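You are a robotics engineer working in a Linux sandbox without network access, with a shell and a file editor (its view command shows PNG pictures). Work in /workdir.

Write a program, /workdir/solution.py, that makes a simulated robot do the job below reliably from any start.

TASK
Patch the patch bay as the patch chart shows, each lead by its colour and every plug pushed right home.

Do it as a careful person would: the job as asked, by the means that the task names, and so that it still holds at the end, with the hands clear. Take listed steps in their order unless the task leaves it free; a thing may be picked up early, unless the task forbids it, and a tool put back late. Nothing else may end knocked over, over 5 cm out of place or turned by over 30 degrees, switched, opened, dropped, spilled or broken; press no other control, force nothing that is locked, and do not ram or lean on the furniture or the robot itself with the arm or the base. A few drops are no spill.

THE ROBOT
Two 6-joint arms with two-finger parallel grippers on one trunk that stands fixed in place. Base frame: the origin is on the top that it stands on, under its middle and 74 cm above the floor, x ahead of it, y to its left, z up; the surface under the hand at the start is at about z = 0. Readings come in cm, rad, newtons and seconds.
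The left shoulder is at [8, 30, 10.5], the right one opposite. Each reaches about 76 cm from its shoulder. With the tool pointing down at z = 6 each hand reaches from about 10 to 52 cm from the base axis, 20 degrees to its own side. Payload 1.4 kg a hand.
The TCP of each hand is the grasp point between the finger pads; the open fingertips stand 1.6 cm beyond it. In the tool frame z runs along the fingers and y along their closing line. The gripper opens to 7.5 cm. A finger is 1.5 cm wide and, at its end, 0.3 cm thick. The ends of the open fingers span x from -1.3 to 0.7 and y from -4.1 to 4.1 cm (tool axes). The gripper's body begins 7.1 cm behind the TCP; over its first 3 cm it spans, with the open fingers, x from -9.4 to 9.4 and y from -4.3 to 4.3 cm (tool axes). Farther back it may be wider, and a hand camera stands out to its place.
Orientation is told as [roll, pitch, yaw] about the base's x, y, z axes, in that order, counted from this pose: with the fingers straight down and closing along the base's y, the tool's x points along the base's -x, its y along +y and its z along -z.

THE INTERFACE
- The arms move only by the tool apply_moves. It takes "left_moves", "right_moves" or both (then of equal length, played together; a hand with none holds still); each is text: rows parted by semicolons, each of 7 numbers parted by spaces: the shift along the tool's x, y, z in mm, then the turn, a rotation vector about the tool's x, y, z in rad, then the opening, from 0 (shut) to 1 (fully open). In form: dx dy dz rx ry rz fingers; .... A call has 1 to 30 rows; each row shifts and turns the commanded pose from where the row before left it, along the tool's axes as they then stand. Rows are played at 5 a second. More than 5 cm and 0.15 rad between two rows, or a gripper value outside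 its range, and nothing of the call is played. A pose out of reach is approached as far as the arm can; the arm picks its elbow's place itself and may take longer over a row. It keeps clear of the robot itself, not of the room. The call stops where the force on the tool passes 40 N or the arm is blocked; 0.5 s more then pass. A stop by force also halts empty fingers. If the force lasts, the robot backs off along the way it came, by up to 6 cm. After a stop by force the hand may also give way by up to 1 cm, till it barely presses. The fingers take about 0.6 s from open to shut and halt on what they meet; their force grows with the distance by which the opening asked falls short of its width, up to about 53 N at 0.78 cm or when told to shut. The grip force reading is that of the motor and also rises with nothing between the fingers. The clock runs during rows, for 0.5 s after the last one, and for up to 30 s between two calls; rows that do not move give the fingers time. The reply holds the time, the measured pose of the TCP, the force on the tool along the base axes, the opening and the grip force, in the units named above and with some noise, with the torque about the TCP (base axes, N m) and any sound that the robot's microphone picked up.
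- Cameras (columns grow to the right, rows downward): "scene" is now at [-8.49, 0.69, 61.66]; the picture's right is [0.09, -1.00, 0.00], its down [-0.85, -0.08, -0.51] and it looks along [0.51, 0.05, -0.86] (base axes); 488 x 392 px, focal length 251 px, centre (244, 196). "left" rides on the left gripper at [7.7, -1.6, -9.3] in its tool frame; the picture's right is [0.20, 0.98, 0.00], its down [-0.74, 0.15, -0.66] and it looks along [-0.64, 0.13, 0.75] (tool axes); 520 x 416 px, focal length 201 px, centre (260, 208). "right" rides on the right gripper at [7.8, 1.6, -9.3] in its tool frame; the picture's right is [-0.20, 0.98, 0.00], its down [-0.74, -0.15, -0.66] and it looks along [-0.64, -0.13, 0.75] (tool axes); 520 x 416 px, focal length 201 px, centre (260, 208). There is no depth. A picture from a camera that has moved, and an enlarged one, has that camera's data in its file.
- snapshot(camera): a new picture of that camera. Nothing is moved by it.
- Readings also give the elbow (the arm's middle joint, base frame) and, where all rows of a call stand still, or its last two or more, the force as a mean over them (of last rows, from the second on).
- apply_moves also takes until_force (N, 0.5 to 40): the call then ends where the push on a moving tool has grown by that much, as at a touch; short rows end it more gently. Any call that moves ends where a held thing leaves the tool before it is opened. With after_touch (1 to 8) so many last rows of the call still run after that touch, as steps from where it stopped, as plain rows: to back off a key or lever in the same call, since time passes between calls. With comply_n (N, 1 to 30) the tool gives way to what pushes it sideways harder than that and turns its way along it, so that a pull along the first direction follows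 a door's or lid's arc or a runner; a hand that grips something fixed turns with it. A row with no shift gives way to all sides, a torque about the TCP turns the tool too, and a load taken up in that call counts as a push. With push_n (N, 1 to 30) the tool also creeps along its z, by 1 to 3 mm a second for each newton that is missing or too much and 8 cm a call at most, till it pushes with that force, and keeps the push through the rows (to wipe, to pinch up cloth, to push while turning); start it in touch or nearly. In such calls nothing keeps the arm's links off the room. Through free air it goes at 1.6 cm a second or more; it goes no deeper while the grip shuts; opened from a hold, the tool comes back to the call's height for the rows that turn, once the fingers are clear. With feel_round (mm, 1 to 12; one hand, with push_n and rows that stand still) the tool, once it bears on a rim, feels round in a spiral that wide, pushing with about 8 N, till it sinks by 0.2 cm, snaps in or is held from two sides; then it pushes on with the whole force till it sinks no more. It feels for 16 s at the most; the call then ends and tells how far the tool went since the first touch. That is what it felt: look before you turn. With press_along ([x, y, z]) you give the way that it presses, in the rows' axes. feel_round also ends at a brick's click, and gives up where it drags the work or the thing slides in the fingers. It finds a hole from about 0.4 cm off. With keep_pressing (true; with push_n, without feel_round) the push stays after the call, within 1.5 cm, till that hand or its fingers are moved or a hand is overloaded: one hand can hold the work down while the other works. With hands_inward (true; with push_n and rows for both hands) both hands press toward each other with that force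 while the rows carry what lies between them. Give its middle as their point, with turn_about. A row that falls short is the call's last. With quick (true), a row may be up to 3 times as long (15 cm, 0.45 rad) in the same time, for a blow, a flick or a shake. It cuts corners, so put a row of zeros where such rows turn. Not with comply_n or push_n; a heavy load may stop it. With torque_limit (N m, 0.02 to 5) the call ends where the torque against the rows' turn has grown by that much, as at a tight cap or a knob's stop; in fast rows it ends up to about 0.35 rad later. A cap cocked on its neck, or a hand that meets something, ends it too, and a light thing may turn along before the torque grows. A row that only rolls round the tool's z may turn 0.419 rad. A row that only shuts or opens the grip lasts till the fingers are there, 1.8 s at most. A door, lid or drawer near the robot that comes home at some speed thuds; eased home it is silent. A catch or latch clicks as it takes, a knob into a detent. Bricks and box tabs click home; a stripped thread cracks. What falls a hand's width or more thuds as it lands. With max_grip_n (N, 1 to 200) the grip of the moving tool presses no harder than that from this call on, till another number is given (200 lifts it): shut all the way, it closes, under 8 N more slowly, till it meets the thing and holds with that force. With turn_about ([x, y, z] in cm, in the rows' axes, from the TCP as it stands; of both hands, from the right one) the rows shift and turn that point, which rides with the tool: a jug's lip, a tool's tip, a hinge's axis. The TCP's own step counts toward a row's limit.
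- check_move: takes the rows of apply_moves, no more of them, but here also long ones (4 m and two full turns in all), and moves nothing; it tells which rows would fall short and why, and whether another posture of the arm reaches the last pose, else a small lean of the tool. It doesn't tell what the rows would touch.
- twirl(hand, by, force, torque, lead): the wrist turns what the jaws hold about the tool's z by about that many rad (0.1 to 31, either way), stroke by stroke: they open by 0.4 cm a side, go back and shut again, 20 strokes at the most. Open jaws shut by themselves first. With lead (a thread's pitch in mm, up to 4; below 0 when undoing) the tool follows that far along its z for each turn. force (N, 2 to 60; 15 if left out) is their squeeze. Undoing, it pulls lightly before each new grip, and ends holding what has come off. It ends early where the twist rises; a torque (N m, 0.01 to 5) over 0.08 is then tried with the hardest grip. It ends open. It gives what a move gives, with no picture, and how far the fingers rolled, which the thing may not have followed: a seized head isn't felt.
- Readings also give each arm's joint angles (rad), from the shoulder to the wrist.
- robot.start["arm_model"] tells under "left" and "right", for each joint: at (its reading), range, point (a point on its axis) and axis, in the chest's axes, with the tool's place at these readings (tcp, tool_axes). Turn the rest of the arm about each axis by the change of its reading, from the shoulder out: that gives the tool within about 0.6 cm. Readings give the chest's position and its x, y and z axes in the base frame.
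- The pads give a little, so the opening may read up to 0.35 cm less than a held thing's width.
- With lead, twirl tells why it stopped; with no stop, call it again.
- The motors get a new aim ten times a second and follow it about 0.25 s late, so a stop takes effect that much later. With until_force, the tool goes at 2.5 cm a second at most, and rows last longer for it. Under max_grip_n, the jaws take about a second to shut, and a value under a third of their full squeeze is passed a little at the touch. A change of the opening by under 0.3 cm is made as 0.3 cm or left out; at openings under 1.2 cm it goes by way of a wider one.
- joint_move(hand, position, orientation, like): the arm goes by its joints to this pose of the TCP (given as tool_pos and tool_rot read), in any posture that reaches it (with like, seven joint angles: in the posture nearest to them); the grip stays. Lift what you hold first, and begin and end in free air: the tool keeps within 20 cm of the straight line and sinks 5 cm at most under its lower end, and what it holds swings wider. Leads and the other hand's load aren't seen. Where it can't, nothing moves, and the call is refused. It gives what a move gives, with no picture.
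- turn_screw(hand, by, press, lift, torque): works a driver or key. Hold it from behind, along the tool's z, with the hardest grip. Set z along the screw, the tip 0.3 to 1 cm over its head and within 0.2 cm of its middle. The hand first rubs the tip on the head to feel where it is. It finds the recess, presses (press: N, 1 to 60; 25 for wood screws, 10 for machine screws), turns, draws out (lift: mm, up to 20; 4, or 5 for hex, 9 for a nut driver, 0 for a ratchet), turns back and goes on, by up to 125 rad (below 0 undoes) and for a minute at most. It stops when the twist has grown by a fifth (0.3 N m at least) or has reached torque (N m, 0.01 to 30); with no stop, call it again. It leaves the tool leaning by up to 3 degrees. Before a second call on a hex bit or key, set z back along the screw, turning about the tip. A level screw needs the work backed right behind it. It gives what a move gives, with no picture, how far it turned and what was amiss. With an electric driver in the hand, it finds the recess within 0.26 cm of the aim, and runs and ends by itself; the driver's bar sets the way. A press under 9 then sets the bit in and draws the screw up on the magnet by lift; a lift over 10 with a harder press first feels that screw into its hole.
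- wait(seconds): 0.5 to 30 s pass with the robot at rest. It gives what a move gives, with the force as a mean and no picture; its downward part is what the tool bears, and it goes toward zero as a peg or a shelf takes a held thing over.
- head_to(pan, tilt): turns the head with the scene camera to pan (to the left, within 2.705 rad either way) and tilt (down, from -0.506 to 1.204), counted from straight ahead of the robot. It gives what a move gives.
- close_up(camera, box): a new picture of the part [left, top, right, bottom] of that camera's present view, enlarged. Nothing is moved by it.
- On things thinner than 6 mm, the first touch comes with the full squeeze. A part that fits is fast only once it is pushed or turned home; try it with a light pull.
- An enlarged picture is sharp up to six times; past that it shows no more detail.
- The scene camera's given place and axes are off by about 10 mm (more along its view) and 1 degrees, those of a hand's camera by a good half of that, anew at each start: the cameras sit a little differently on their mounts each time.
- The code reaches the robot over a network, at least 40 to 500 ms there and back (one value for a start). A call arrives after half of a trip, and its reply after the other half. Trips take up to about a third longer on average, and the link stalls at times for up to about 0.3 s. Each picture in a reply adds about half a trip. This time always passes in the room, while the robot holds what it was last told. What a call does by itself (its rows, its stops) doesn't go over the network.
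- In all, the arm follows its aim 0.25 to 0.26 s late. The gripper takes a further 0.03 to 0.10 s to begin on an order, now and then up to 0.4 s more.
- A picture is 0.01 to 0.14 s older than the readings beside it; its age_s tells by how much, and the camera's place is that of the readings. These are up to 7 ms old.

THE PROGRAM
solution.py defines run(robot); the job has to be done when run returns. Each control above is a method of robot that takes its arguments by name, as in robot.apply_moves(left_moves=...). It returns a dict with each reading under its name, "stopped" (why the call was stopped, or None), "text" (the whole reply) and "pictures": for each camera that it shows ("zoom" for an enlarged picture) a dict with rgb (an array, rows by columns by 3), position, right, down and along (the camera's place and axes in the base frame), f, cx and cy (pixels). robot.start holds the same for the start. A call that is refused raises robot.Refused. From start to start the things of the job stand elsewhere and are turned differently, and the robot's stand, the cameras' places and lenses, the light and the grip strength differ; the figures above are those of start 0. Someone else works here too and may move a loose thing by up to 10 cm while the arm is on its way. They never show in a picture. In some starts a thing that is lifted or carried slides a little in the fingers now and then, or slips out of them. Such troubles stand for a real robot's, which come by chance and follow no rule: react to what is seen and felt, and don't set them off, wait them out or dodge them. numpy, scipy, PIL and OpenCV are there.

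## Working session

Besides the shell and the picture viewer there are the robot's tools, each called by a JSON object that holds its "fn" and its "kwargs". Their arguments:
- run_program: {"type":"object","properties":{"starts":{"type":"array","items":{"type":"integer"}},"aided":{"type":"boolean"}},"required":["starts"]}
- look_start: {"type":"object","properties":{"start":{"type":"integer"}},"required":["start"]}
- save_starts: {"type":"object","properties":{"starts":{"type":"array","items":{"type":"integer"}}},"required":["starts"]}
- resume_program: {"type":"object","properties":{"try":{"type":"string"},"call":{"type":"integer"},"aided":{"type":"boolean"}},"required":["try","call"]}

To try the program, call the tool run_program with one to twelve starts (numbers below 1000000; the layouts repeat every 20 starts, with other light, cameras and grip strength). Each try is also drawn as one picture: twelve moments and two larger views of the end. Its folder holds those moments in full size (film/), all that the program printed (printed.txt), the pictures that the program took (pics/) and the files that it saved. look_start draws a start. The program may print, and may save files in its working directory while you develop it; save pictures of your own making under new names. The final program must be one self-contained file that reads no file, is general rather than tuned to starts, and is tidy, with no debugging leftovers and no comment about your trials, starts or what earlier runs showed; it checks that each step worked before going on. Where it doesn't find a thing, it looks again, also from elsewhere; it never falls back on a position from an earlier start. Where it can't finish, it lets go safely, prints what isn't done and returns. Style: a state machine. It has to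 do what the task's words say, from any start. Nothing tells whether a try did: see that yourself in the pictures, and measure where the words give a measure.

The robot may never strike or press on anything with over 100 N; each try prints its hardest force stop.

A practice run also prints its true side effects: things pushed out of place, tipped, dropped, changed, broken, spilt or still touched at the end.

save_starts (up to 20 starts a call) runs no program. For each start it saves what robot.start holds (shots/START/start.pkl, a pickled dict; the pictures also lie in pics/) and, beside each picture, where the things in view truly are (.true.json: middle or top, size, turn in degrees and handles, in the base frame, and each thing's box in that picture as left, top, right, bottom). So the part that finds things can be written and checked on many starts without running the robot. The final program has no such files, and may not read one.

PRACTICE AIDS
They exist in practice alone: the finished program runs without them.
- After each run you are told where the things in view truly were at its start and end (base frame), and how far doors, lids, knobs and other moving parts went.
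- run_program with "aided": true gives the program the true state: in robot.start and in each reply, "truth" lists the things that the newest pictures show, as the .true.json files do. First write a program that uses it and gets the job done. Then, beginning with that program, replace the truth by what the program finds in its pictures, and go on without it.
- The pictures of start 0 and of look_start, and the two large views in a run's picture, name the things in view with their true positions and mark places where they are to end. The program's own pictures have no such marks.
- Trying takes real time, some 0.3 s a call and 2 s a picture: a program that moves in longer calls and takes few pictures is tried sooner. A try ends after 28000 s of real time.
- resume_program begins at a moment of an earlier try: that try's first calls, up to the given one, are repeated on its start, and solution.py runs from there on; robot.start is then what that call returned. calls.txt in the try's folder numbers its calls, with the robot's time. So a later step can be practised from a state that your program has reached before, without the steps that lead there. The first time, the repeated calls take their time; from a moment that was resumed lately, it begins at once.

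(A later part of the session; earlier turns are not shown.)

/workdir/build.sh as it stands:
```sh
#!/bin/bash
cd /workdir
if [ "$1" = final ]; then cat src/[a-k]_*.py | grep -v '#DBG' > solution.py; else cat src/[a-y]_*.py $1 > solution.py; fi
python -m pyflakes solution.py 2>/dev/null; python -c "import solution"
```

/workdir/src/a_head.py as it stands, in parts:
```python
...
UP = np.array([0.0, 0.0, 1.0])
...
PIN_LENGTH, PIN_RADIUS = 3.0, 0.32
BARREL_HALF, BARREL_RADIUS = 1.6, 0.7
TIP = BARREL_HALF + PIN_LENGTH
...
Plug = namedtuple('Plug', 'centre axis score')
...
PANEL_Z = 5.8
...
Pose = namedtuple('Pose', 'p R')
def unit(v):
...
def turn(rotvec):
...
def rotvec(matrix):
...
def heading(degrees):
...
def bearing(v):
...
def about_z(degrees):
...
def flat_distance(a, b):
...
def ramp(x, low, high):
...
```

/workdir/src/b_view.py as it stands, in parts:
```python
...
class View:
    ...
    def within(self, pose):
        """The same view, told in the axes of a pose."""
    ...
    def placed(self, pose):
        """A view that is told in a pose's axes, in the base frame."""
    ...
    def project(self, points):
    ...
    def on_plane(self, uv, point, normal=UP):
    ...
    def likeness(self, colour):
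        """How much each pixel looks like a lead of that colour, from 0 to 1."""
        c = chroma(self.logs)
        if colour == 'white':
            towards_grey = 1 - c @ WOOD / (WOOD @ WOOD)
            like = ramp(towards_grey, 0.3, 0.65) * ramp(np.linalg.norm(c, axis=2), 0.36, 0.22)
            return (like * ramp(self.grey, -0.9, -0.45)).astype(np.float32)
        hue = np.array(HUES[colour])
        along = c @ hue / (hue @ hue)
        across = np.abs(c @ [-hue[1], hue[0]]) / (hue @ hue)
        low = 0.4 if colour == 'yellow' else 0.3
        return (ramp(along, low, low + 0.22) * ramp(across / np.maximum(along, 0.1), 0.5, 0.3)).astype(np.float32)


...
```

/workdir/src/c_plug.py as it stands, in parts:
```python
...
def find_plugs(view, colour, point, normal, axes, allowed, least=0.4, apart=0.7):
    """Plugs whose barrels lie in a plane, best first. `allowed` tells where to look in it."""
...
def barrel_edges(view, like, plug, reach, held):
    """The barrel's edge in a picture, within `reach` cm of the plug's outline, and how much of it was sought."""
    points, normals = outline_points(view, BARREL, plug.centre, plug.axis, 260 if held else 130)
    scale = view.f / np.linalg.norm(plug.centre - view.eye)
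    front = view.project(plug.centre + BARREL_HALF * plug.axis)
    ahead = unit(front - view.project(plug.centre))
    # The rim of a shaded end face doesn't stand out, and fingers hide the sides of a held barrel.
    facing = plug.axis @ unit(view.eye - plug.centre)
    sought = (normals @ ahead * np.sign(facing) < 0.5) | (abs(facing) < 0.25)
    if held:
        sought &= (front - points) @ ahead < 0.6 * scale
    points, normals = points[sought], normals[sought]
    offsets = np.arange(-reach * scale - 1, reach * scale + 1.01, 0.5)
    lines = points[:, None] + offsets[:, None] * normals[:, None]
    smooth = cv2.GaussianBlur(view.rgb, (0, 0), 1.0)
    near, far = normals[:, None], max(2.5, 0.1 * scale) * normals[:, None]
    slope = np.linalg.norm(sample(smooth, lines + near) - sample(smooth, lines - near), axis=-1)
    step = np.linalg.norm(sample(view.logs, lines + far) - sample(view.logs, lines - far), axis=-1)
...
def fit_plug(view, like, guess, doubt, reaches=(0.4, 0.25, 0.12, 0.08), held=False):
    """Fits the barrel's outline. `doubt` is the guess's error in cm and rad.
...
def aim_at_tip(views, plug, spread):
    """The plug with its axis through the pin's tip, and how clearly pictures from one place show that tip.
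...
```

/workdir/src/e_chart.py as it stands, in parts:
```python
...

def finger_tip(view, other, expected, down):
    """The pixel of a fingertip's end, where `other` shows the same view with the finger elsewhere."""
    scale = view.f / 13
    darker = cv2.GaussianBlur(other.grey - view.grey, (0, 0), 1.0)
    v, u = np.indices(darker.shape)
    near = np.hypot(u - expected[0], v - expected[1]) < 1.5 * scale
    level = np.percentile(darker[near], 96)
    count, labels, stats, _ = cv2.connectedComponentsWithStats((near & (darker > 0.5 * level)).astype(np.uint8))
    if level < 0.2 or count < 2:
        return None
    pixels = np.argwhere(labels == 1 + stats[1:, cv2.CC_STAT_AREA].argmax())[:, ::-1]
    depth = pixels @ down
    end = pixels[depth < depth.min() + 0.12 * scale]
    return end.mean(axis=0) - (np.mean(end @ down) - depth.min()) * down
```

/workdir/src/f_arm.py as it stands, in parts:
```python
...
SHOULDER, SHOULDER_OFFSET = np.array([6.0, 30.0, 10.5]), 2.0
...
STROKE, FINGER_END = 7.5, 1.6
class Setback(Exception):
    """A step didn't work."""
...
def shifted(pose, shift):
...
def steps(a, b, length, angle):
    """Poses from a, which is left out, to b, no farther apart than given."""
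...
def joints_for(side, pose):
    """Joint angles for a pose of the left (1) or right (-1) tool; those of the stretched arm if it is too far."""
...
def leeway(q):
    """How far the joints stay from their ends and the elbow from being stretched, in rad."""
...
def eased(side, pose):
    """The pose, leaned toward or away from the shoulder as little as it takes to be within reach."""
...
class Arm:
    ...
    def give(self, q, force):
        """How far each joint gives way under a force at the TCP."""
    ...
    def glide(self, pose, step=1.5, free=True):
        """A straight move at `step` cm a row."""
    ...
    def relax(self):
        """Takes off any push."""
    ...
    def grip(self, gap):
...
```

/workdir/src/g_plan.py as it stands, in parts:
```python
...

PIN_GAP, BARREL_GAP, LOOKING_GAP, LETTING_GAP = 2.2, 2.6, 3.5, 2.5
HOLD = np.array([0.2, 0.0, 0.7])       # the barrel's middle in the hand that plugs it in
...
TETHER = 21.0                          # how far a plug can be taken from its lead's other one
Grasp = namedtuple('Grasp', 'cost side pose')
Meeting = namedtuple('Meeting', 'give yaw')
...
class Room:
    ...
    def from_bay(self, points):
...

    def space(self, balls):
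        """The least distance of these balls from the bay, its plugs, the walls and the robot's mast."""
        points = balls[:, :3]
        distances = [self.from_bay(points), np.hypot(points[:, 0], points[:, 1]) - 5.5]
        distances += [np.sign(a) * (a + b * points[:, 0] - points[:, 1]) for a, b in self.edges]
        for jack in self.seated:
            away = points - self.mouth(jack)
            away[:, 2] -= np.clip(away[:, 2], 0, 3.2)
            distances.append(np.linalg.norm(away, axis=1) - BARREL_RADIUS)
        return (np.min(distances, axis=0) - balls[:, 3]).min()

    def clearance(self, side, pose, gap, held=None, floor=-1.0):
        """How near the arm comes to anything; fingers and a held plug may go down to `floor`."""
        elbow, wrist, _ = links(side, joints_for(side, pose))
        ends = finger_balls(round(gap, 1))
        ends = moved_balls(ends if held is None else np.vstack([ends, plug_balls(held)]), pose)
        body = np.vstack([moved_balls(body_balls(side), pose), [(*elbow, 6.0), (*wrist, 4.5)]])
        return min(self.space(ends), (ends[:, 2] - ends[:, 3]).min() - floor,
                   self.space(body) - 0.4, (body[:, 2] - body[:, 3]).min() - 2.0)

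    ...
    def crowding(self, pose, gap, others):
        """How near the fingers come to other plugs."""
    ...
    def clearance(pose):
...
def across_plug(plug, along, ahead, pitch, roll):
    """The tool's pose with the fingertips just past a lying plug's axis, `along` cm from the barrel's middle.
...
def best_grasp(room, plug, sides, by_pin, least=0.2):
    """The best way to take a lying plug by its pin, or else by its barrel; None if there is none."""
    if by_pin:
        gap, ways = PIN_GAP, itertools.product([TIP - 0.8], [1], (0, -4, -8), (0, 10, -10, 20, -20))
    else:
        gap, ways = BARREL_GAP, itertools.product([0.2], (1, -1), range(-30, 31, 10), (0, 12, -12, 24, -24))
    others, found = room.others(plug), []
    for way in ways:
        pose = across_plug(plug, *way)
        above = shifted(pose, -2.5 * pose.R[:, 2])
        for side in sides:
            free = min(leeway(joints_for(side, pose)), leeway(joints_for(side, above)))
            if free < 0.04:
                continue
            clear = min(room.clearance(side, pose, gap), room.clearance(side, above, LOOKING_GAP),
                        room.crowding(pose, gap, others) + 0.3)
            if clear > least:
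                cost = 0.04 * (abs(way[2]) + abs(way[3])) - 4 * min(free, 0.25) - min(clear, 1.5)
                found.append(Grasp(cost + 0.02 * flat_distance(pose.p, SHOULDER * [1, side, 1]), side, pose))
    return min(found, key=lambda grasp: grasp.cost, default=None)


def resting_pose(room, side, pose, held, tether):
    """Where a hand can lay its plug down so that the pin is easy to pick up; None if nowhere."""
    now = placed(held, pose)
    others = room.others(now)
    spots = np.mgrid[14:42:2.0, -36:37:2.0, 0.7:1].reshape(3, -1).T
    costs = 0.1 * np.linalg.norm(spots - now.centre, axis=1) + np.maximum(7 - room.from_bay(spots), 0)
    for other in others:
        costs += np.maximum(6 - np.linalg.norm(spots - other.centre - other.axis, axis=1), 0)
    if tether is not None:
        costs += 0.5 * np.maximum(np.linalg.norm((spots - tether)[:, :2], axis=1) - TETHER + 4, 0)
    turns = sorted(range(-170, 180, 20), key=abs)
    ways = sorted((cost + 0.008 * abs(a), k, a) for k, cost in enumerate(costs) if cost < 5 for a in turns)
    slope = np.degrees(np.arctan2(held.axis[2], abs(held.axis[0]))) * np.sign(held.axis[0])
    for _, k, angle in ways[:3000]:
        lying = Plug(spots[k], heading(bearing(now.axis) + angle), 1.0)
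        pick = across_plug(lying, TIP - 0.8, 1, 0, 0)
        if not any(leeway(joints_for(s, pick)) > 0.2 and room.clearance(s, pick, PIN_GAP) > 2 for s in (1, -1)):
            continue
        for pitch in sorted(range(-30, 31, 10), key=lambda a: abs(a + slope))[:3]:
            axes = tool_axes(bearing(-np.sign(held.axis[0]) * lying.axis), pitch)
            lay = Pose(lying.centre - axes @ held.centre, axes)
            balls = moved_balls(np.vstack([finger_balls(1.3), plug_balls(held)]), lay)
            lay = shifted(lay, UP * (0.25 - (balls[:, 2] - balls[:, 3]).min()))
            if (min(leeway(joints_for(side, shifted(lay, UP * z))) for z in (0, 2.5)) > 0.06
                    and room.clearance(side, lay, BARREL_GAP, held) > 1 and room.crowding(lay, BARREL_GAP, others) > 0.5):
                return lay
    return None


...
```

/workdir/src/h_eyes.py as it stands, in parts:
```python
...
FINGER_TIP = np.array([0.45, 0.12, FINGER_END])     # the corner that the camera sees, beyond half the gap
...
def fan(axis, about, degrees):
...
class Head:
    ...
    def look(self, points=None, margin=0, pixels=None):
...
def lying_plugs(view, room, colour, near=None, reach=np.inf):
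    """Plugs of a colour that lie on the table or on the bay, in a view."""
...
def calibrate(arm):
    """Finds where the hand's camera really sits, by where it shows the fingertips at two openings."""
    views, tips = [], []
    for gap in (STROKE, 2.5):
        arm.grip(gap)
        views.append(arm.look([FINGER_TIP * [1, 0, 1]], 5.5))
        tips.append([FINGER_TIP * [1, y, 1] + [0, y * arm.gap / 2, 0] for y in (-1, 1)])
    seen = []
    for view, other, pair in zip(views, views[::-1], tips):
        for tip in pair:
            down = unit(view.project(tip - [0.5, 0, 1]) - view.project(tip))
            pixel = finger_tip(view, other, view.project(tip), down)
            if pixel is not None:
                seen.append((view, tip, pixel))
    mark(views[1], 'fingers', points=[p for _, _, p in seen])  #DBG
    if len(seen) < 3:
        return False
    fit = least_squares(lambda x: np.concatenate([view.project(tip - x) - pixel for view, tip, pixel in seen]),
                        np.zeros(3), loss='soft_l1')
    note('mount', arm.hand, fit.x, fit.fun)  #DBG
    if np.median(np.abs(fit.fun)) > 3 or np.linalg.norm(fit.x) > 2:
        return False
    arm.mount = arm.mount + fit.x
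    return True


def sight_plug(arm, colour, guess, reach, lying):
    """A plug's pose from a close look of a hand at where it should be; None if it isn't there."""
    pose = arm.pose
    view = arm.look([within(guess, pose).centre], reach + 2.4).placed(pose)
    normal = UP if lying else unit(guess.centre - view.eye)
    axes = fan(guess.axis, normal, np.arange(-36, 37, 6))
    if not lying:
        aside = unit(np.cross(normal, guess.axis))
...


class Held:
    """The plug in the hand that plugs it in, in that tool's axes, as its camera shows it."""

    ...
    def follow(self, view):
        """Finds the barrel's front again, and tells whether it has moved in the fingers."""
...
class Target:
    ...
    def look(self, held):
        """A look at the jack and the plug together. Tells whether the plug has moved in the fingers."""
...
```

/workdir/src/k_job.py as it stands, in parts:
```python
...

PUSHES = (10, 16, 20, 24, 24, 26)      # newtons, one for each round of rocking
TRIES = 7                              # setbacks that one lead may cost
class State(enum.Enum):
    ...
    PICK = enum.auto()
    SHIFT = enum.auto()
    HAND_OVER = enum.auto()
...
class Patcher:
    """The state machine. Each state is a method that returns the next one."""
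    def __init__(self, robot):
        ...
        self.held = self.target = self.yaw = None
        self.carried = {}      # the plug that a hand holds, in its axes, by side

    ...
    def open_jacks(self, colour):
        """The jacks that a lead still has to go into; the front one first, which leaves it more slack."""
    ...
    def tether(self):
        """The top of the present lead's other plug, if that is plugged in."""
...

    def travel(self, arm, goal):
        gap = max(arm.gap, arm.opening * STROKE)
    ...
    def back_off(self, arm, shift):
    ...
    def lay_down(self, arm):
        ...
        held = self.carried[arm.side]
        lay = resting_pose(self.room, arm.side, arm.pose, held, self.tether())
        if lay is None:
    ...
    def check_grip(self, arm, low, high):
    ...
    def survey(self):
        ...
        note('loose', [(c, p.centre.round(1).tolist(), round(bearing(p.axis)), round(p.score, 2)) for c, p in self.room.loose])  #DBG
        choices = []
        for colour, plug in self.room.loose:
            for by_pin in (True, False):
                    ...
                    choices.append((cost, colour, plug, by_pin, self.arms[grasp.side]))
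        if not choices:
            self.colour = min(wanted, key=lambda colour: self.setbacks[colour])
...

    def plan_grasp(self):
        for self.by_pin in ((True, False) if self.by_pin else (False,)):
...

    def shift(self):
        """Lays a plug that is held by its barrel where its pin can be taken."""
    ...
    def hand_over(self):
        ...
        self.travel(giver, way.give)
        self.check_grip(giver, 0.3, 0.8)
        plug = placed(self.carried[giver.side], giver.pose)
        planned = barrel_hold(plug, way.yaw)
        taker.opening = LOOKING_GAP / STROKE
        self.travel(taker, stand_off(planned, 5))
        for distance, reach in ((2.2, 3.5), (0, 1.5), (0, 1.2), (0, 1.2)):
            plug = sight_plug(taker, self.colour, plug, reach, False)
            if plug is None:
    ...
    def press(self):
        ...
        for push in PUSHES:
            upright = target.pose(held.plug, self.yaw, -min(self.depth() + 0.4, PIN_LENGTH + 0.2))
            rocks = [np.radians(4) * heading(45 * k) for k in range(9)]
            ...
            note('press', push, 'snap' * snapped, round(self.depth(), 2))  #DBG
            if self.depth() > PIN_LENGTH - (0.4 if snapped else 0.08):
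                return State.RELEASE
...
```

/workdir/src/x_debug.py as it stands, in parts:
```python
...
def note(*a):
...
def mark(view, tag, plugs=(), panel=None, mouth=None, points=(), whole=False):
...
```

View /workdir/v/a.png

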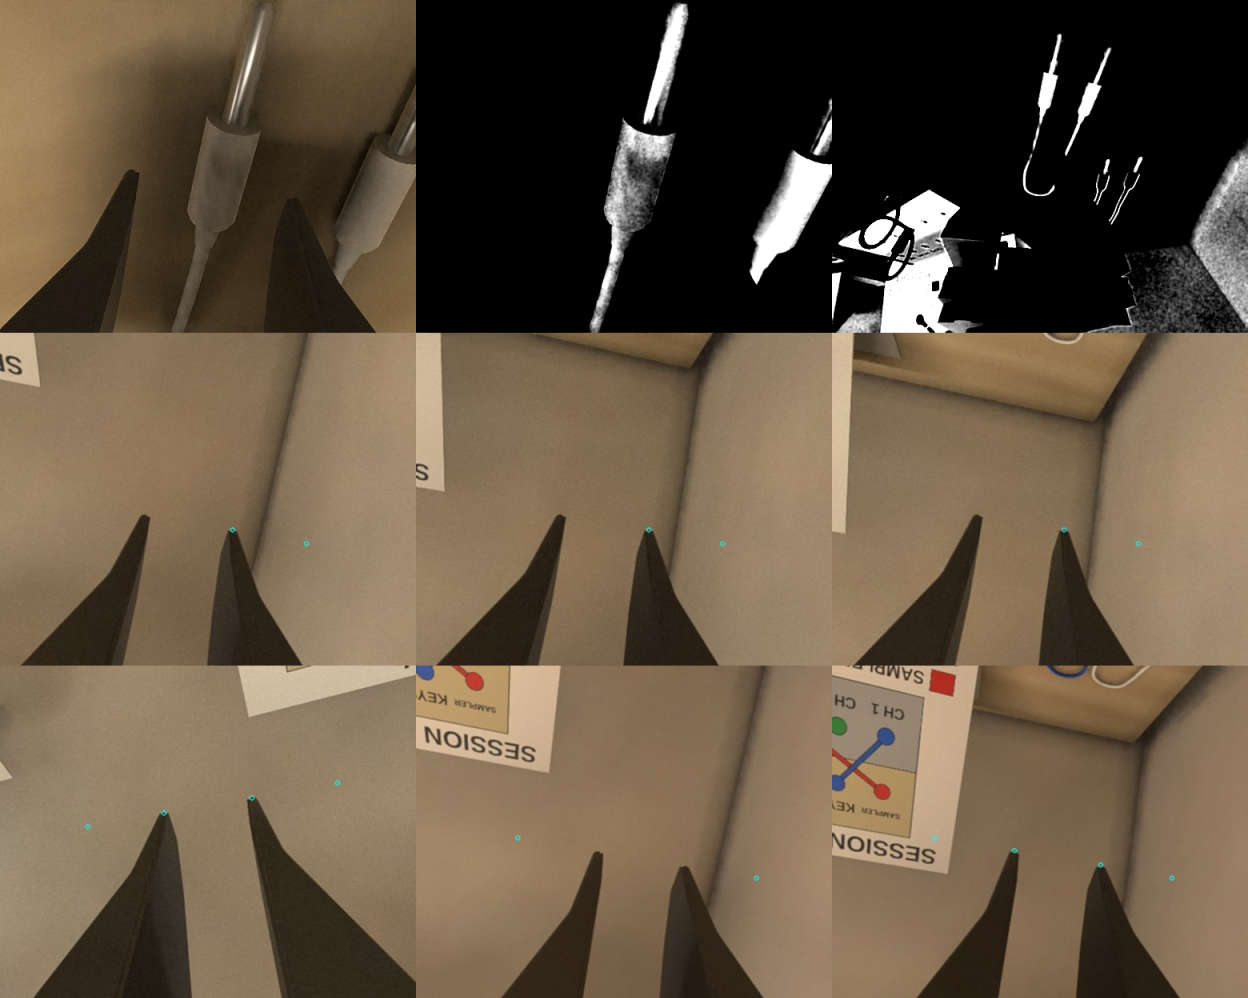

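```bash
cd /workdir; cat > ed.py <<'E'
def sub(f,*pairs):
    p='/workdir/src/'+f; s=open(p).read()
    for a,b in zip(pairs[::2],pairs[1::2]):
        assert s.count(a)==1,(f,s.count(a),a[:70])
        s=s.replace(a,b)
    open(p,'w').write(s)
def block(f,start,end,new):
    p='/workdir/src/'+f; s=open(p).read(); assert s.count(start)==1,(f,start,s.count(start))
    i=s.index(start); j=len(s) if end is None else s.index(end,i+1)
    open(p,'w').write(s[:i]+new+s[j:])
E
python - <<'E'
from ed import *
block('e_chart.py','def finger_tip(',None,'''def finger_tips(view, other, down):
    """The pixels of both fingertips' ends, from left to right; `other` shows the fingers elsewhere."""
    darker = cv2.GaussianBlur(other.grey - view.grey, (0, 0), 1.0)
    level = max(np.percentile(darker, 96), 0.4)
    count, labels, stats, _ = cv2.connectedComponentsWithStats((darker > 0.45 * level).astype(np.uint8))
    tips = []
    for label in 1 + np.argsort(-stats[1:, cv2.CC_STAT_AREA])[:2]:
        pixels = np.argwhere(labels == label)[:, ::-1]
        depth = pixels @ down
        end = pixels[depth < depth.min() + 0.01 * view.f]
        tips.append(end.mean(axis=0) - (np.mean(end @ down) - depth.min()) * down)
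    return sorted(tips, key=lambda tip: tip[0])


''')
block('h_eyes.py','    seen = []\n    for view, other, pair',"    fit = least_squares(lambda x",'''    down = unit(views[0].project(FINGER_TIP - [0.5, 0, 1]) - views[0].project(FINGER_TIP))
    seen = [(view, tip, pixel) for view, other, pair in zip(views, views[::-1], tips)
            for tip, pixel in zip(pair, finger_tips(view, other, down))]
    mark(views[1], 'fingers', points=[p for _, _, p in seen])  #DBG
    if len(seen) < 4:
        return False
''')
sub('h_eyes.py',"[FINGER_TIP * [1, 0, 1]], 5.5)","[FINGER_TIP * [1, 0, 1]], 5.0)",
"if np.median(np.abs(fit.fun)) > 3 or np.linalg.norm(fit.x) > 2:","if np.abs(fit.fun).max() > 5 or np.linalg.norm(fit.x) > 2.5:")
sub('b_view.py',"            return (like * ramp(self.grey, -0.9, -0.45)).astype(np.float32)",
"""            around = cv2.blur(self.grey, (int(self.f / 5) + 1,) * 2)
            lit = np.maximum(ramp(self.grey, -0.9, -0.45), ramp(self.grey - around, -0.1, 0.15) * ramp(self.grey, -1.5, -1.1))
            return (like * lit).astype(np.float32)""")
sub('c_plug.py',"""    # The rim of a shaded end face doesn't stand out, and fingers hide the sides of a held barrel.
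    facing = plug.axis @ unit(view.eye - plug.centre)
    sought = (normals @ ahead * np.sign(facing) < 0.5) | (abs(facing) < 0.25)
""","""    # The rim of the shaded rear face doesn't stand out, and fingers hide the sides of a held barrel.
    sought = (normals @ ahead > -0.5) | (plug.axis @ unit(plug.centre - view.eye) < 0.25)
""")
block('h_eyes.py','def sight_plug(','class Held','''def closest_fit(view, colour, guess, normal, axes, reach, apart):
    """The plug that a close view shows best near a guess; None if there is none."""
    found = find_plugs(view, colour, guess.centre, normal, axes,
                       lambda points: np.linalg.norm(points - guess.centre, axis=1) < reach, 0.15, apart)[:3]
    like = view.likeness(colour)
    fits = [fit_plug(view, like, plug, (0.8, 0.25)) for plug in found]
    fits = [plug._replace(score=plug.score * rough.score ** 0.3) for plug, rough in zip(fits, found)]
    best = max(fits, key=lambda plug: plug.score - 0.08 * np.linalg.norm(plug.centre - guess.centre), default=None)
    note('sight', [round(p.score, 2) for p in found], best and (best.score, best.centre - guess.centre, best.axis))  #DBG
    if best is None or best.score <= 0.35: mark(view, 'none', fits)  #DBG
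    return best if best is not None and best.score > 0.35 else None


def sight_lying(arm, colour, guess):
    """A lying plug's pose from a hand's close look. Its cable may hold its rear up."""
    pose, floor = arm.pose, PANEL_Z * (guess.centre[2] > PANEL_Z)
    view = arm.look([within(guess, pose).centre + 1.2 * within(guess, pose).axis], 4.0).placed(pose)
    axes = fan(heading(bearing(guess.axis)), UP, np.arange(-36, 37, 6))
    plug = closest_fit(view, colour, guess, UP, np.vstack([axes, unit(axes - 0.35 * UP), -axes]), 2.2, 0.3)
    if plug is None:
        return None
    aimed = aim_at_tip([view], plug, 0.1)
    if aimed.score > 0.35:
        plug = aimed._replace(score=plug.score)
    mark(view, 'lying', [plug])  #DBG
    slope = np.clip(-plug.axis[2], 0, 0.8) * ramp(-plug.axis[2], 0.08, 0.16)
    tip = plug.centre + TIP * plug.axis
    rest = floor + BARREL_RADIUS - 0.4 * ramp(slope, 0, 0.1)
    note('lying', round(aimed.score, 2), 'tip', tip, 'slope', -plug.axis[2], 'rest', rest)  #DBG
    tip = view.on_plane(view.project(tip), UP * (rest + np.clip(0.4 * (tip[2] - rest), -0.3, 0.5)))
    axis = np.sqrt(1 - slope ** 2) * heading(bearing(plug.axis)) - slope * UP
    return Plug(np.array([*tip[:2], rest]) - TIP * axis, axis, plug.score)


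def sight_offered(arm, colour, guess, reach):
    """The pose of the plug that the other hand holds up, from a hand's close look."""
    pose = arm.pose
    view = arm.look([within(guess, pose).centre], reach + 2.4).placed(pose)
    normal = unit(guess.centre - view.eye)
    aside = unit(np.cross(normal, guess.axis))
    axes = np.vstack([fan(guess.axis, normal, np.arange(-36, 37, 6)) @ turn(lean * aside).T for lean in (-0.35, 0, 0.35)])
    plug = closest_fit(view, colour, guess, normal, axes, reach, 0)
    if plug is not None: mark(view, 'offer', [plug]); note('offer', *within(plug, pose)[:2])  #DBG
    return plug


''')
sub('g_plan.py',"PIN_GAP, BARREL_GAP, LOOKING_GAP, LETTING_GAP = 2.2, 2.6, 3.5, 2.5","PIN_GAP, BARREL_GAP, TIGHT_GAP, LOOKING_GAP, LETTING_GAP = 2.2, 2.8, 2.0, 3.5, 2.5\nPIN_GRIP = TIP - 0.45                  # where along a plug the TCP stands to take its pin",
"'cost side pose'","'cost side pose gap'",
"held=None, floor=-1.0):","held=None, floor=-9.0):",
"        return min(self.space(ends), (ends","""        own = np.vstack([ends, body[:-2]])
        arm = np.linspace(SHOULDER * [1, side, 1], elbow, 7)
        columns = [(SHOULDER[0], y * SHOULDER[1], z) for y in (1, -1) for z in (2, 6, 10)]
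        from_robot = np.linalg.norm(own[:, None, :3] - np.vstack([arm, columns]), axis=-1) - own[:, 3:] - 4.2
        return min(from_robot.min(), self.space(ends), (ends""",
"    def space(self, balls):",'''    def catch(self, plug):
        """Where a lead that runs straight back from this plug meets the bay, and how far it is under it."""
        line = plug.centre * [1, 1, 0] - np.arange(2, 17.5, 0.5)[:, None] * heading(bearing(plug.axis))
        distances = self.from_bay(line + UP)
        return line[np.argmax(distances <= max(distances.min(), 0))], 0.5 * np.sum(distances < 0.5)

    def space(self, balls):''',
"pick = across_plug(lying, TIP - 0.8, 1, 0, 0)","pick = across_plug(lying, PIN_GRIP, 1, 0, 0)")
block('g_plan.py','    if by_pin:\n        gap, ways','def resting_pose','''    if by_pin:
        ways = itertools.product([PIN_GAP], [PIN_GRIP], [1], (0, -5, -10), (0, 10, -10, 20, -20))
    else:
        ways = itertools.product((BARREL_GAP, TIGHT_GAP), [0.3], (1, -1), range(-30, 31, 15), (0, 17, -17))
    others, found = room.others(plug), []
    for gap, *way in ways:
        pose = across_plug(plug, *way)
        above = shifted(pose, -2.5 * pose.R[:, 2])
        for side in sides:
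            free = min(leeway(joints_for(side, pose)), leeway(joints_for(side, above)))
            if free < 0.04:
                continue
            # A fingertip may graze the bay's wall to get in behind a barrel.
            clear = min(room.clearance(side, pose, gap) + (not by_pin), room.clearance(side, above, gap) + 0.6 * (not by_pin),
                        room.crowding(pose, gap, others) + 0.5)
            if clear > least:
                cost = (0.03 * (abs(way[2]) + abs(way[3])) + 0.4 * (gap == TIGHT_GAP) - 4 * min(free, 0.25)
                        - 1.5 * min(clear, 1.6) + 0.02 * flat_distance(pose.p, SHOULDER * [1, side, 1]))
                found.append(Grasp(cost, side, pose, gap))
    return min(found, key=lambda grasp: grasp.cost, default=None)


def way_out(room, side, start, held, catch):
    """Poses that draw a lead out from where it is caught under the bay, level and as far as the arm can."""
    plug, best = placed(held, start), (-np.inf, [start])
    for swing in range(-70, 71, 10):
        way = heading(bearing(plug.axis) + swing)
        if room.from_bay(catch + 5 * way + UP) < room.from_bay(catch + UP) + 1.5:
            continue
        path = [start]
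        for pose in steps(start, shifted(start, (catch + 30 * way - plug.centre) * [1, 1, 0]), 1.5, 1):
            line = heading(bearing(pose.p - catch))
            axes = about_z(np.clip(bearing(line @ about_z(bearing(plug.axis))), -6 * len(path), 6 * len(path))) @ start.R
            pose = eased(side, Pose(pose.p, axes))
            if (pose.R[:, 2] @ axes[:, 2] < 0.9 or leeway(joints_for(side, pose)) < 0.04 or pose.p[0] < 4
                    or abs(pose.p[1]) > max(30, abs(start.p[1])) or room.clearance(side, pose, 1.3, held) < 1):
                break
            path.append(pose)
        best = max(best, (flat_distance(path[-1].p, catch) - 0.04 * abs(swing), path), key=lambda item: item[0])
    return best[1]


''')
sub('k_job.py',"    SHIFT = enum.auto()","    FREE = enum.auto()\n    SHIFT = enum.auto()",
"        self.carried = {}  ","        self.handled = set()   # leads that have been picked up\n        self.catches = {}      # where a lead is caught under the bay, by colour\n        self.bias = np.zeros(3)\n        self.carried = {}  ",
"plug = sight_plug(taker, self.colour, plug, reach, False)","plug = sight_offered(taker, self.colour, plug, reach)",
"        self.check_grip(giver, 0.3, 0.8)\n","""        self.check_grip(giver, 0.3, 0.8)
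        if np.linalg.norm(giver.pose.p - way.give.p) > 2 and self.tether() is None:
            self.catches[self.colour] = self.room.catch(self.plug)[0]
            raise Setback(f'the {self.colour} lead is caught')
""",
"PUSHES = (10, 16, 20, 24, 24, 26) ","PUSHES = (14, 18, 22, 24, 26, 26) ","min(self.depth() + 0.4,","min(self.depth() + 1.2,",
"if self.depth() > PIN_LENGTH - (0.4 if snapped else 0.08):","if self.depth() > PIN_LENGTH - 0.4 and snapped or self.depth() > PIN_LENGTH - 0.08 and push > 20:")
block('k_job.py',"        choices = []\n","        if not choices:",'''        self.find_catches()
        choices = []
        for colour, plug in self.room.loose:
            caught = colour in self.catches
            for by_pin in (False,) if caught else (True, False):
                grasp = best_grasp(self.room, plug, (1, -1), by_pin)
                if grasp is not None and colour in wanted:
                    cost = grasp.cost + self.setbacks[colour] + 12 * max(0.6 - plug.score, 0)
                    if caught:
                        cost += 0.3 * flat_distance(plug.centre, self.catches[colour]) - 12
                    else:
                        cost += 2.5 * (not by_pin) + 4 * len(self.open_jacks(colour)) + 0.04 * abs(plug.centre[1])
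                    choices.append((cost, colour, plug, by_pin, self.arms[grasp.side]))
''')
block('k_job.py',"    def plan_grasp(self):","    def shift(self):",'''    def find_catches(self):
        """Notes which of the leads that lie as they were found run under the bay."""
        for colour in set(self.chart) - self.handled:
            found = [self.room.catch(plug) for other, plug in self.room.loose if other == colour]
            place, length = max(found, key=lambda catch: catch[1], default=(None, 0))
            self.catches.pop(colour, None)
            if length > 0:
                self.catches[colour] = place
        note('catches', self.catches)  #DBG

    def plan_grasp(self):
        """The grasp in the hand's own readings, which are off from the room by `bias`."""
        plug = self.plug._replace(centre=self.plug.centre - self.bias)
        for self.by_pin in ((True, False) if self.by_pin else (False,)):
            self.grasp = best_grasp(self.room, plug, [self.giver.side], self.by_pin, 0.0)
            if self.grasp is not None:
                note('grasp', self.by_pin, round(self.grasp.cost, 1), self.giver.hand, self.grasp.pose.p, self.grasp.pose.R[:, 2], self.grasp.gap, 'bias', self.bias)  #DBG
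                return shifted(self.grasp.pose, self.bias)
        raise Setback(f'the {self.colour} plug lies where the {self.giver.hand} hand cannot take it')

    def adopt_plug(self, seen):
        """Takes the hand's sight of the chosen plug for the last one; a small difference is put down to the readings."""
        bias = (self.bias + seen.centre - self.plug.centre) * [1, 1, 0]
        self.bias = bias if np.linalg.norm(bias) < 2.2 else np.zeros(3)
        self.room.loose = [(colour, plug) for colour, plug in self.room.loose if plug is not self.plug]
        self.plug = seen

    def approach(self):
        """Brings the hand over the plug, and follows the plug if it has been moved."""
        arm = self.giver
        arm.opening, self.bias = LOOKING_GAP / STROKE, np.zeros(3)
        for _ in range(3):
            pose = self.plan_grasp()
            hovers = [eased(arm.side, shifted(pose, pose.R @ [x, 0, z])) for x, z in ((-3.5, -7), (0, -7), (2, -7), (0, -11))]
            self.travel(arm, max(hovers, key=lambda hover: min(self.room.clearance(arm.side, hover, LOOKING_GAP), 1.5)))
            view, expected = arm.look().placed(arm.pose), self.plug
            found = lying_plugs(view, self.room, self.colour, expected.centre, 13)
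            mark(view, 'hover', found, whole=True)  #DBG
            note('hover', [((p.centre - expected.centre).round(1).tolist(), round(bearing(p.axis)), round(p.score, 2)) for p in found])  #DBG
            if not found:
                break
            seen = max(found, key=lambda plug: plug.score - 0.1 * min(flat_distance(plug.centre, expected.centre), 4))
            stayed = flat_distance(seen.centre, expected.centre) < 3 and abs(seen.axis @ expected.axis) > 0.9
            self.adopt_plug(seen._replace(axis=np.sign(seen.axis @ expected.axis) * seen.axis) if stayed else seen)
            if stayed:
                return State.PICK
        raise Setback(f"the {self.colour} plug isn't where it was seen")

    def line_up(self):
        """Holds the hand just over the plug till a close look agrees with where it is; gives the grasp."""
        arm, pose = self.giver, self.plan_grasp()
        for _ in range(3):
            above = shifted(pose, -2.5 * pose.R[:, 2])
            if self.room.clearance(arm.side, shifted(above, -self.bias), LOOKING_GAP) < 0:
                arm.opening = self.grasp.gap / STROKE
            if np.linalg.norm(rotvec(arm.pose.R.T @ pose.R)) > 0.6:
                self.travel(arm, eased(arm.side, shifted(above, 2 * UP)))
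            arm.glide(above, 2.0)
            seen = sight_lying(arm, self.colour, self.plug)
            if seen is None:
                raise Setback(f"the {self.colour} plug isn't under the hand")
            self.adopt_plug(seen)
            pose = self.plan_grasp()
            if np.linalg.norm(pose.p - 2.5 * pose.R[:, 2] - arm.pose.p) < 1.8 and np.linalg.norm(rotvec(arm.pose.R.T @ pose.R)) < 0.3:
                break
        return pose

    def pick(self):
        """Takes the plug by its pin, or by its barrel if it first has to be freed or laid elsewhere."""
        arm, pose = self.giver, self.line_up()
        width = (0.3, 0.8) if self.by_pin else (1.0, 1.6)
        arm.opening = self.grasp.gap / STROKE
        near = shifted(pose, -1.8 * pose.R[:, 2])
        arm.follow(steps(arm.pose, near, 0.6, 0.06) + steps(near, shifted(pose, -0.3 * UP), 0.6, 0.06), free=False)
        arm.grip(0)
        for further in (0.6, 1.1):
            if self.by_pin and 0.8 < arm.gap < 1.6:
                # The fingers' slanted edges have met the barrel.
                arm.grip(self.grasp.gap)
                goal = shifted(pose, further * heading(bearing(self.plug.axis)))
                arm.follow([shifted(goal, 0.6 * UP), shifted(goal, 0.6 * UP), goal, shifted(goal, -0.3 * UP)], free=False)
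                arm.grip(0)
        self.check_grip(arm, *width)
        self.handled.add(self.colour)
        self.carried[arm.side] = within(self.plug, pose)
        self.back_off(arm, 2.2 * UP - 0.5 * pose.R[:, 2])
        self.check_grip(arm, *width)
        if self.by_pin:
            return State.HAND_OVER
        return State.FREE if self.colour in self.catches else State.SHIFT

    def free(self):
        """Draws the lead out from under the bay. It is free once it follows the hand without holding it back."""
        arm = self.giver
        path = way_out(self.room, arm.side, arm.pose, self.carried[arm.side], self.catches[self.colour])
        arm.follow(path, free=False)
        held_back = flat_distance(arm.pose.p, path[-1].p)
        note('free', self.catches[self.colour], path[0].p, path[-1].p, held_back)  #DBG
        arm.relax()
        self.check_grip(arm, 1.0, 1.6)
        if held_back < 1.0:
            del self.catches[self.colour]
        return State.SHIFT

''')
sub('k_job.py',"        lay = resting_pose(self.room, arm.side, arm.pose, held, self.tether())","        lay = resting_pose(self.room, arm.side, arm.pose, held, *self.leash(arm))",
"    def travel(self",'''    def leash(self, arm):
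        """The point that holds the present lead, and how far from it the hand may lay its plug."""
        if self.colour in self.catches:
            return self.catches[self.colour], flat_distance(self.catches[self.colour], arm.pose.p) - 1
        return (arm.pose.p, np.inf) if self.tether() is None else (self.tether(), TETHER - 4)

    def travel(self''')
sub('g_plan.py',"def resting_pose(room, side, pose, held, tether):","def resting_pose(room, side, pose, held, anchor, reach):",
"""    if tether is not None:
        costs += 0.5 * np.maximum(np.linalg.norm((spots - tether)[:, :2], axis=1) - TETHER + 4, 0)
""","""    costs += 0.8 * np.maximum(np.linalg.norm((spots - anchor)[:, :2], axis=1) - reach, 0)
""","for k, cost in enumerate(costs) if cost < 5 for a in turns)","for k, cost in enumerate(costs) if cost < costs.min() + 6 for a in turns)")
E
cat > t.py <<'E'
_survey=Patcher.survey
def _s(self):
    if len(self.room.seated)>=4 or sum(self.setbacks.values())>=5: return State.DONE
    if self.link.readings['clock']<20: self.setbacks['white']=-3
    return _survey(self)
Patcher.survey=_s
Patcher.report=lambda s:None
print=lambda *a:None
E
./build.sh t.py
```

```text
(no output)
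```

{"fn": "run_program", "kwargs": {"starts": [0,1,2,3]}}

```text
start 0: the program crashed; ended at 0 s after 0 calls; force stops 0; side effects: none; picture: runs/028_start0/film.png
truly, at the start (base frame, cm): red lead middle [45.4, 23.0, 0.3]; red plug middle [35.0, 24.9, 0.7], turned -80.0 degrees; red plug middle [35.7, 20.6, 0.7], turned -80.0 degrees; blue lead middle [33.9, 16.0, 0.3]; blue plug middle [24.6, 23.0, 0.7], turned -116.0 degrees; blue plug middle [22.7, 19.1, 0.7], turned -116.0 degrees; yellow lead middle [27.5, -20.2, 0.3]; yellow plug middle [16.5, -16.4, 0.7], turned -98.0 degrees; yellow plug middle [15.9, -20.7, 0.7], turned -98.0 degrees; green lead middle [40.2, -30.8, 0.3]; green plug middle [29.1, -27.3, 0.7], turned -97.0 degrees; green plug middle [28.6, -31.6, 0.7], turned -97.0 degrees; white lead middle [43.0, 34.5, 0.3]; white plug middle [33.2, 40.7, 0.7], turned -111.0 degrees; white plug middle [31.6, 36.6, 0.7], turned -111.0 degrees; tailpiece middle [43.1, -39.0, 0.7], turned -90.0 degrees
truly, at the end (base frame, cm): red lead middle [45.4, 23.0, 0.3]; red plug middle [35.0, 24.9, 0.7], turned -80.0 degrees; red plug middle [35.7, 20.6, 0.7], turned -80.0 degrees; blue lead middle [33.9, 16.0, 0.3]; blue plug middle [24.6, 23.0, 0.7], turned -116.0 degrees; blue plug middle [22.7, 19.1, 0.7], turned -116.0 degrees; yellow lead middle [27.5, -20.2, 0.3]; yellow plug middle [16.5, -16.4, 0.7], turned -98.0 degrees; yellow plug middle [15.9, -20.7, 0.7], turned -98.0 degrees; green lead middle [40.2, -30.8, 0.3]; green plug middle [29.1, -27.3, 0.7], turned -97.0 degrees; green plug middle [28.6, -31.6, 0.7], turned -97.0 degrees; white lead middle [43.0, 34.5, 0.3]; white plug middle [33.2, 40.7, 0.7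], turned -111.0 degrees; white plug middle [31.6, 36.6, 0.7], turned -111.0 degrees; tailpiece middle [43.1, -39.0, 0.7], turned -90.0 degrees
Traceback (most recent call last):
  File "solution.py", line 1749, in run
    Patcher(robot).run()
    ~~~~~~~~~~~~~~~~~~^^
  File "solution.py", line 1367, in run
    note('=====', state.name, self.colour, self.jack, self.link.readings['clock'])  #DBG
    ~~~~^^^^^^^^^^^^^^^^^^^^^^^^^^^^^^^^^^^^^^^^^^^^^^^^^^^^^^^^^^^^^^^^^^^^^^^^^^
  File "solution.py", line 1763, in note
    print(*[_fmt(x) for x in a], file=_LOG, flush=True)
    ~~~~~^^^^^^^^^^^^^^^^^^^^^^^^^^^^^^^^^^^^^^^^^^^^^^
TypeError: <lambda>() got an unexpected keyword argument 'file'

start 1: the program crashed; ended at 0 s after 0 calls; force stops 0; side effects: none; picture: runs/028_start1/film.png
truly, at the start (base frame, cm): red lead middle [49.3, 16.9, 0.3]; red plug middle [38.4, 20.9, 0.7], turned -99.0 degrees; red plug middle [37.7, 16.5, 0.7], turned -99.0 degrees; blue lead middle [35.7, 20.7, 0.3]; blue plug middle [24.4, 23.4, 0.7], turned -92.0 degrees; blue plug middle [24.3, 19.0, 0.7], turned -92.0 degrees; yellow lead middle [44.9, -23.4, 0.3]; yellow plug middle [34.0, -21.5, 0.7], turned -69.0 degrees; yellow plug middle [35.5, -25.6, 0.7], turned -69.0 degrees; green lead middle [39.1, -36.0, 0.3]; green plug middle [28.8, -30.7, 0.7], turned -106.0 degrees; green plug middle [27.6, -34.9, 0.7], turned -106.0 degrees; white lead middle [51.6, 33.1, 0.3]; white plug middle [40.1, 34.3, 0.7], turned -85.0 degrees; white plug middle [40.5, 29.9, 0.7], turned -85.0 degrees; tailpiece middle [43.1, -44.0, 0.7], turned -90.0 degrees
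truly, at the end (base frame, cm): red lead middle [49.3, 16.9, 0.3]; red plug middle [38.4, 20.9, 0.7], turned -99.0 degrees; red plug middle [37.7, 16.5, 0.7], turned -99.0 degrees; blue lead middle [35.7, 20.7, 0.3]; blue plug middle [24.4, 23.4, 0.7], turned -92.0 degrees; blue plug middle [24.3, 19.0, 0.7], turned -92.0 degrees; yellow lead middle [44.9, -23.4, 0.3]; yellow plug middle [34.0, -21.5, 0.7], turned -69.0 degrees; yellow plug middle [35.5, -25.6, 0.7], turned -69.0 degrees; green lead middle [39.1, -36.0, 0.3]; green plug middle [28.8, -30.7, 0.7], turned -106.0 degrees; green plug middle [27.6, -34.9, 0.7], turned -106.0 degrees; white lead middle [51.6, 33.1, 0.3]; white plug middle [40.1, 34.3, 0.7], turned -85.0 degrees; white plug middle [40.5, 29.9, 0.7], turned -85.0 degrees; tailpiece middle [43.1, -44.0, 0.7], turned -90.0 degrees
Traceback (most recent call last):
  File "solution.py", line 1749, in run
    Patcher(robot).run()
    ~~~~~~~~~~~~~~~~~~^^
  File "solution.py", line 1367, in run
    note('=====', state.name, self.colour, self.jack, self.link.readings['clock'])  #DBG
    ~~~~^^^^^^^^^^^^^^^^^^^^^^^^^^^^^^^^^^^^^^^^^^^^^^^^^^^^^^^^^^^^^^^^^^^^^^^^^^
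  File "solution.py", line 1763, in note
    print(*[_fmt(x) for x in a], file=_LOG, flush=True)
    ~~~~~^^^^^^^^^^^^^^^^^^^^^^^^^^^^^^^^^^^^^^^^^^^^^^
TypeError: <lambda>() got an unexpected keyword argument 'file'

start 2: the program crashed; ended at 0 s after 0 calls; force stops 0; side effects: none; picture: runs/028_start2/film.png
truly, at the start (base frame, cm): red lead middle [38.8, 14.8, 0.3]; red plug middle [29.6, 21.9, 0.7], turned -117.0 degrees; red plug middle [27.6, 18.0, 0.7], turned -117.0 degrees; blue lead middle [53.9, 33.0, 0.3]; blue plug middle [42.4, 34.5, 0.7], turned -86.0 degrees; blue plug middle [42.6, 30.1, 0.7], turned -86.0 degrees; yellow lead middle [28.2, -6.4, 0.3]; yellow plug middle [16.6, -5.3, 0.7], turned -84.0 degrees; yellow plug middle [17.0, -9.7, 0.7], turned -84.0 degrees; green lead middle [52.4, -30.7, 0.3]; green plug middle [42.0, -25.6, 0.7], turned -105.0 degrees; green plug middle [40.8, -29.8, 0.7], turned -105.0 degrees; white lead middle [54.1, 39.7, 0.3]; white plug middle [43.2, 43.6, 0.7], turned -99.0 degrees; white plug middle [42.5, 39.2, 0.7], turned -99.0 degrees; tailpiece middle [43.1, -39.0, 0.7], turned -90.0 degrees
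truly, at the end (base frame, cm): red lead middle [38.8, 14.8, 0.3]; red plug middle [29.6, 21.9, 0.7], turned -117.0 degrees; red plug middle [27.6, 18.0, 0.7], turned -117.0 degrees; blue lead middle [53.9, 33.0, 0.3]; blue plug middle [42.4, 34.5, 0.7], turned -86.0 degrees; blue plug middle [42.6, 30.1, 0.7], turned -86.0 degrees; yellow lead middle [28.2, -6.4, 0.3]; yellow plug middle [16.6, -5.3, 0.7], turned -84.0 degrees; yellow plug middle [17.0, -9.7, 0.7], turned -84.0 degrees; green lead middle [52.4, -30.7, 0.3]; green plug middle [42.0, -25.6, 0.7], turned -105.0 degrees; green plug middle [40.8, -29.8, 0.7], turned -105.0 degrees; white lead middle [54.1, 39.7, 0.3]; white plug middle [43.2, 43.6, 0.7], turned -99.0 degrees; white plug middle [42.5, 39.2, 0.7], turned -99.0 degrees; tailpiece middle [43.1, -39.0, 0.7], turned -90.0 degrees
Traceback (most recent call last):
  File "solution.py", line 1749, in run
    Patcher(robot).run()
    ~~~~~~~~~~~~~~~~~~^^
  File "solution.py", line 1367, in run
    note('=====', state.name, self.colour, self.jack, self.link.readings['clock'])  #DBG
    ~~~~^^^^^^^^^^^^^^^^^^^^^^^^^^^^^^^^^^^^^^^^^^^^^^^^^^^^^^^^^^^^^^^^^^^^^^^^^^
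  File "solution.py", line 1763, in note
    print(*[_fmt(x) for x in a], file=_LOG, flush=True)
    ~~~~~^^^^^^^^^^^^^^^^^^^^^^^^^^^^^^^^^^^^^^^^^^^^^^
TypeError: <lambda>() got an unexpected keyword argument 'file'

start 3: the program crashed; ended at 0 s after 0 calls; force stops 0; side effects: none; picture: runs/028_start3/film.png
truly, at the start (base frame, cm): red lead middle [27.8, 14.2, 0.9]; red plug middle [21.3, 13.4, 0.7], turned -118.0 degrees; red plug middle [19.3, 9.6, 0.7], turned -118.0 degrees; blue lead middle [50.2, 29.6, 0.3]; blue plug middle [39.8, 34.8, 0.7], turned -106.0 degrees; blue plug middle [38.6, 30.6, 0.7], turned -106.0 degrees; yellow lead middle [29.4, -9.8, 0.3]; yellow plug middle [18.1, -12.6, 0.7], turned -65.0 degrees; yellow plug middle [20.0, -16.6, 0.7], turned -65.0 degrees; green lead middle [35.8, -32.5, 0.3]; green plug middle [25.3, -27.7, 0.7], turned -104.0 degrees; green plug middle [24.2, -31.9, 0.7], turned -104.0 degrees; white lead middle [33.8, 22.9, 0.3]; white plug middle [25.3, 30.8, 0.7], turned -122.0 degrees; white plug middle [23.0, 27.1, 0.7], turned -122.0 degrees; tailpiece middle [43.1, -39.0, 0.7], turned -90.0 degrees
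truly, at the end (base frame, cm): red lead middle [27.8, 14.2, 0.9]; red plug middle [21.3, 13.4, 0.7], turned -118.0 degrees; red plug middle [19.3, 9.6, 0.7], turned -118.0 degrees; blue lead middle [50.2, 29.6, 0.3]; blue plug middle [39.8, 34.8, 0.7], turned -106.0 degrees; blue plug middle [38.6, 30.6, 0.7], turned -106.0 degrees; yellow lead middle [29.4, -9.8, 0.3]; yellow plug middle [18.1, -12.6, 0.7], turned -65.0 degrees; yellow plug middle [20.0, -16.6, 0.7], turned -65.0 degrees; green lead middle [35.8, -32.5, 0.3]; green plug middle [25.3, -27.7, 0.7], turned -104.0 degrees; green plug middle [24.2, -31.9, 0.7], turned -104.0 degrees; white lead middle [33.8, 22.9, 0.3]; white plug middle [25.3, 30.8, 0.7], turned -122.0 degrees; white plug middle [23.0, 27.1, 0.7], turned -122.0 degrees; tailpiece middle [43.1, -39.0, 0.7], turned -90.0 degrees
Traceback (most recent call last):
  File "solution.py", line 1749, in run
    Patcher(robot).run()
    ~~~~~~~~~~~~~~~~~~^^
  File "solution.py", line 1367, in run
    note('=====', state.name, self.colour, self.jack, self.link.readings['clock'])  #DBG
    ~~~~^^^^^^^^^^^^^^^^^^^^^^^^^^^^^^^^^^^^^^^^^^^^^^^^^^^^^^^^^^^^^^^^^^^^^^^^^^
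  File "solution.py", line 1763, in note
    print(*[_fmt(x) for x in a], file=_LOG, flush=True)
    ~~~~~^^^^^^^^^^^^^^^^^^^^^^^^^^^^^^^^^^^^^^^^^^^^^^
TypeError: <lambda>() got an unexpected keyword argument 'file'
```

```bash
cd /workdir; cat > sm.py <<'E'
#!/usr/bin/env python3
"""one-line-per-pick summary of logs"""
import sys,glob,re
for d in sorted(glob.glob('/workdir/runs/%s_start*'%sys.argv[1])):
    try: L=open(d+'/log.txt').read().split('\n')
    except Exception: print(d,'no log'); continue
    print('##',d.split('/')[-1]); cur=''; pic=0; ok=0
    for l in L:
        w=l.split()
        if l.startswith('  pic'): pic=int(w[1])
        elif l.startswith('====='):
            if w[1]=='APPROACH':
                if cur: print(cur)
                cur=' t%.0f #%d %s%s%s'%(float(w[-1]),pic+1,w[2][0],w[3][1:],w[4][:-1])
            elif w[1] in('FREE','SHIFT','HAND_OVER','ENTER','PRESS'): cur+=' '+w[1][:2]
        elif l.startswith('SETBACK'): cur+=' !!#%d '%pic+l[8:100]
        elif l.startswith('free'): cur+='(%s)'%w[-1]
        elif l.startswith('press'): cur+=' %s%s:%s'%(w[1],'s'*('snap' in l),w[-1])
        elif l.startswith('released'): cur+=' OK '+w[1]; ok+=1
        elif l.startswith('jack') and cur.rstrip('.').endswith('EN'): cur+='.'
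        elif l.startswith('NOTE'): cur+=' <'+l[5:]+'>'
    print(cur); print(' seated',ok)
E
python sm.py 028
```

```text
## 028_start0

 seated 0
## 028_start1

 seated 0
## 028_start2

 seated 0
## 028_start3

 seated 0
```

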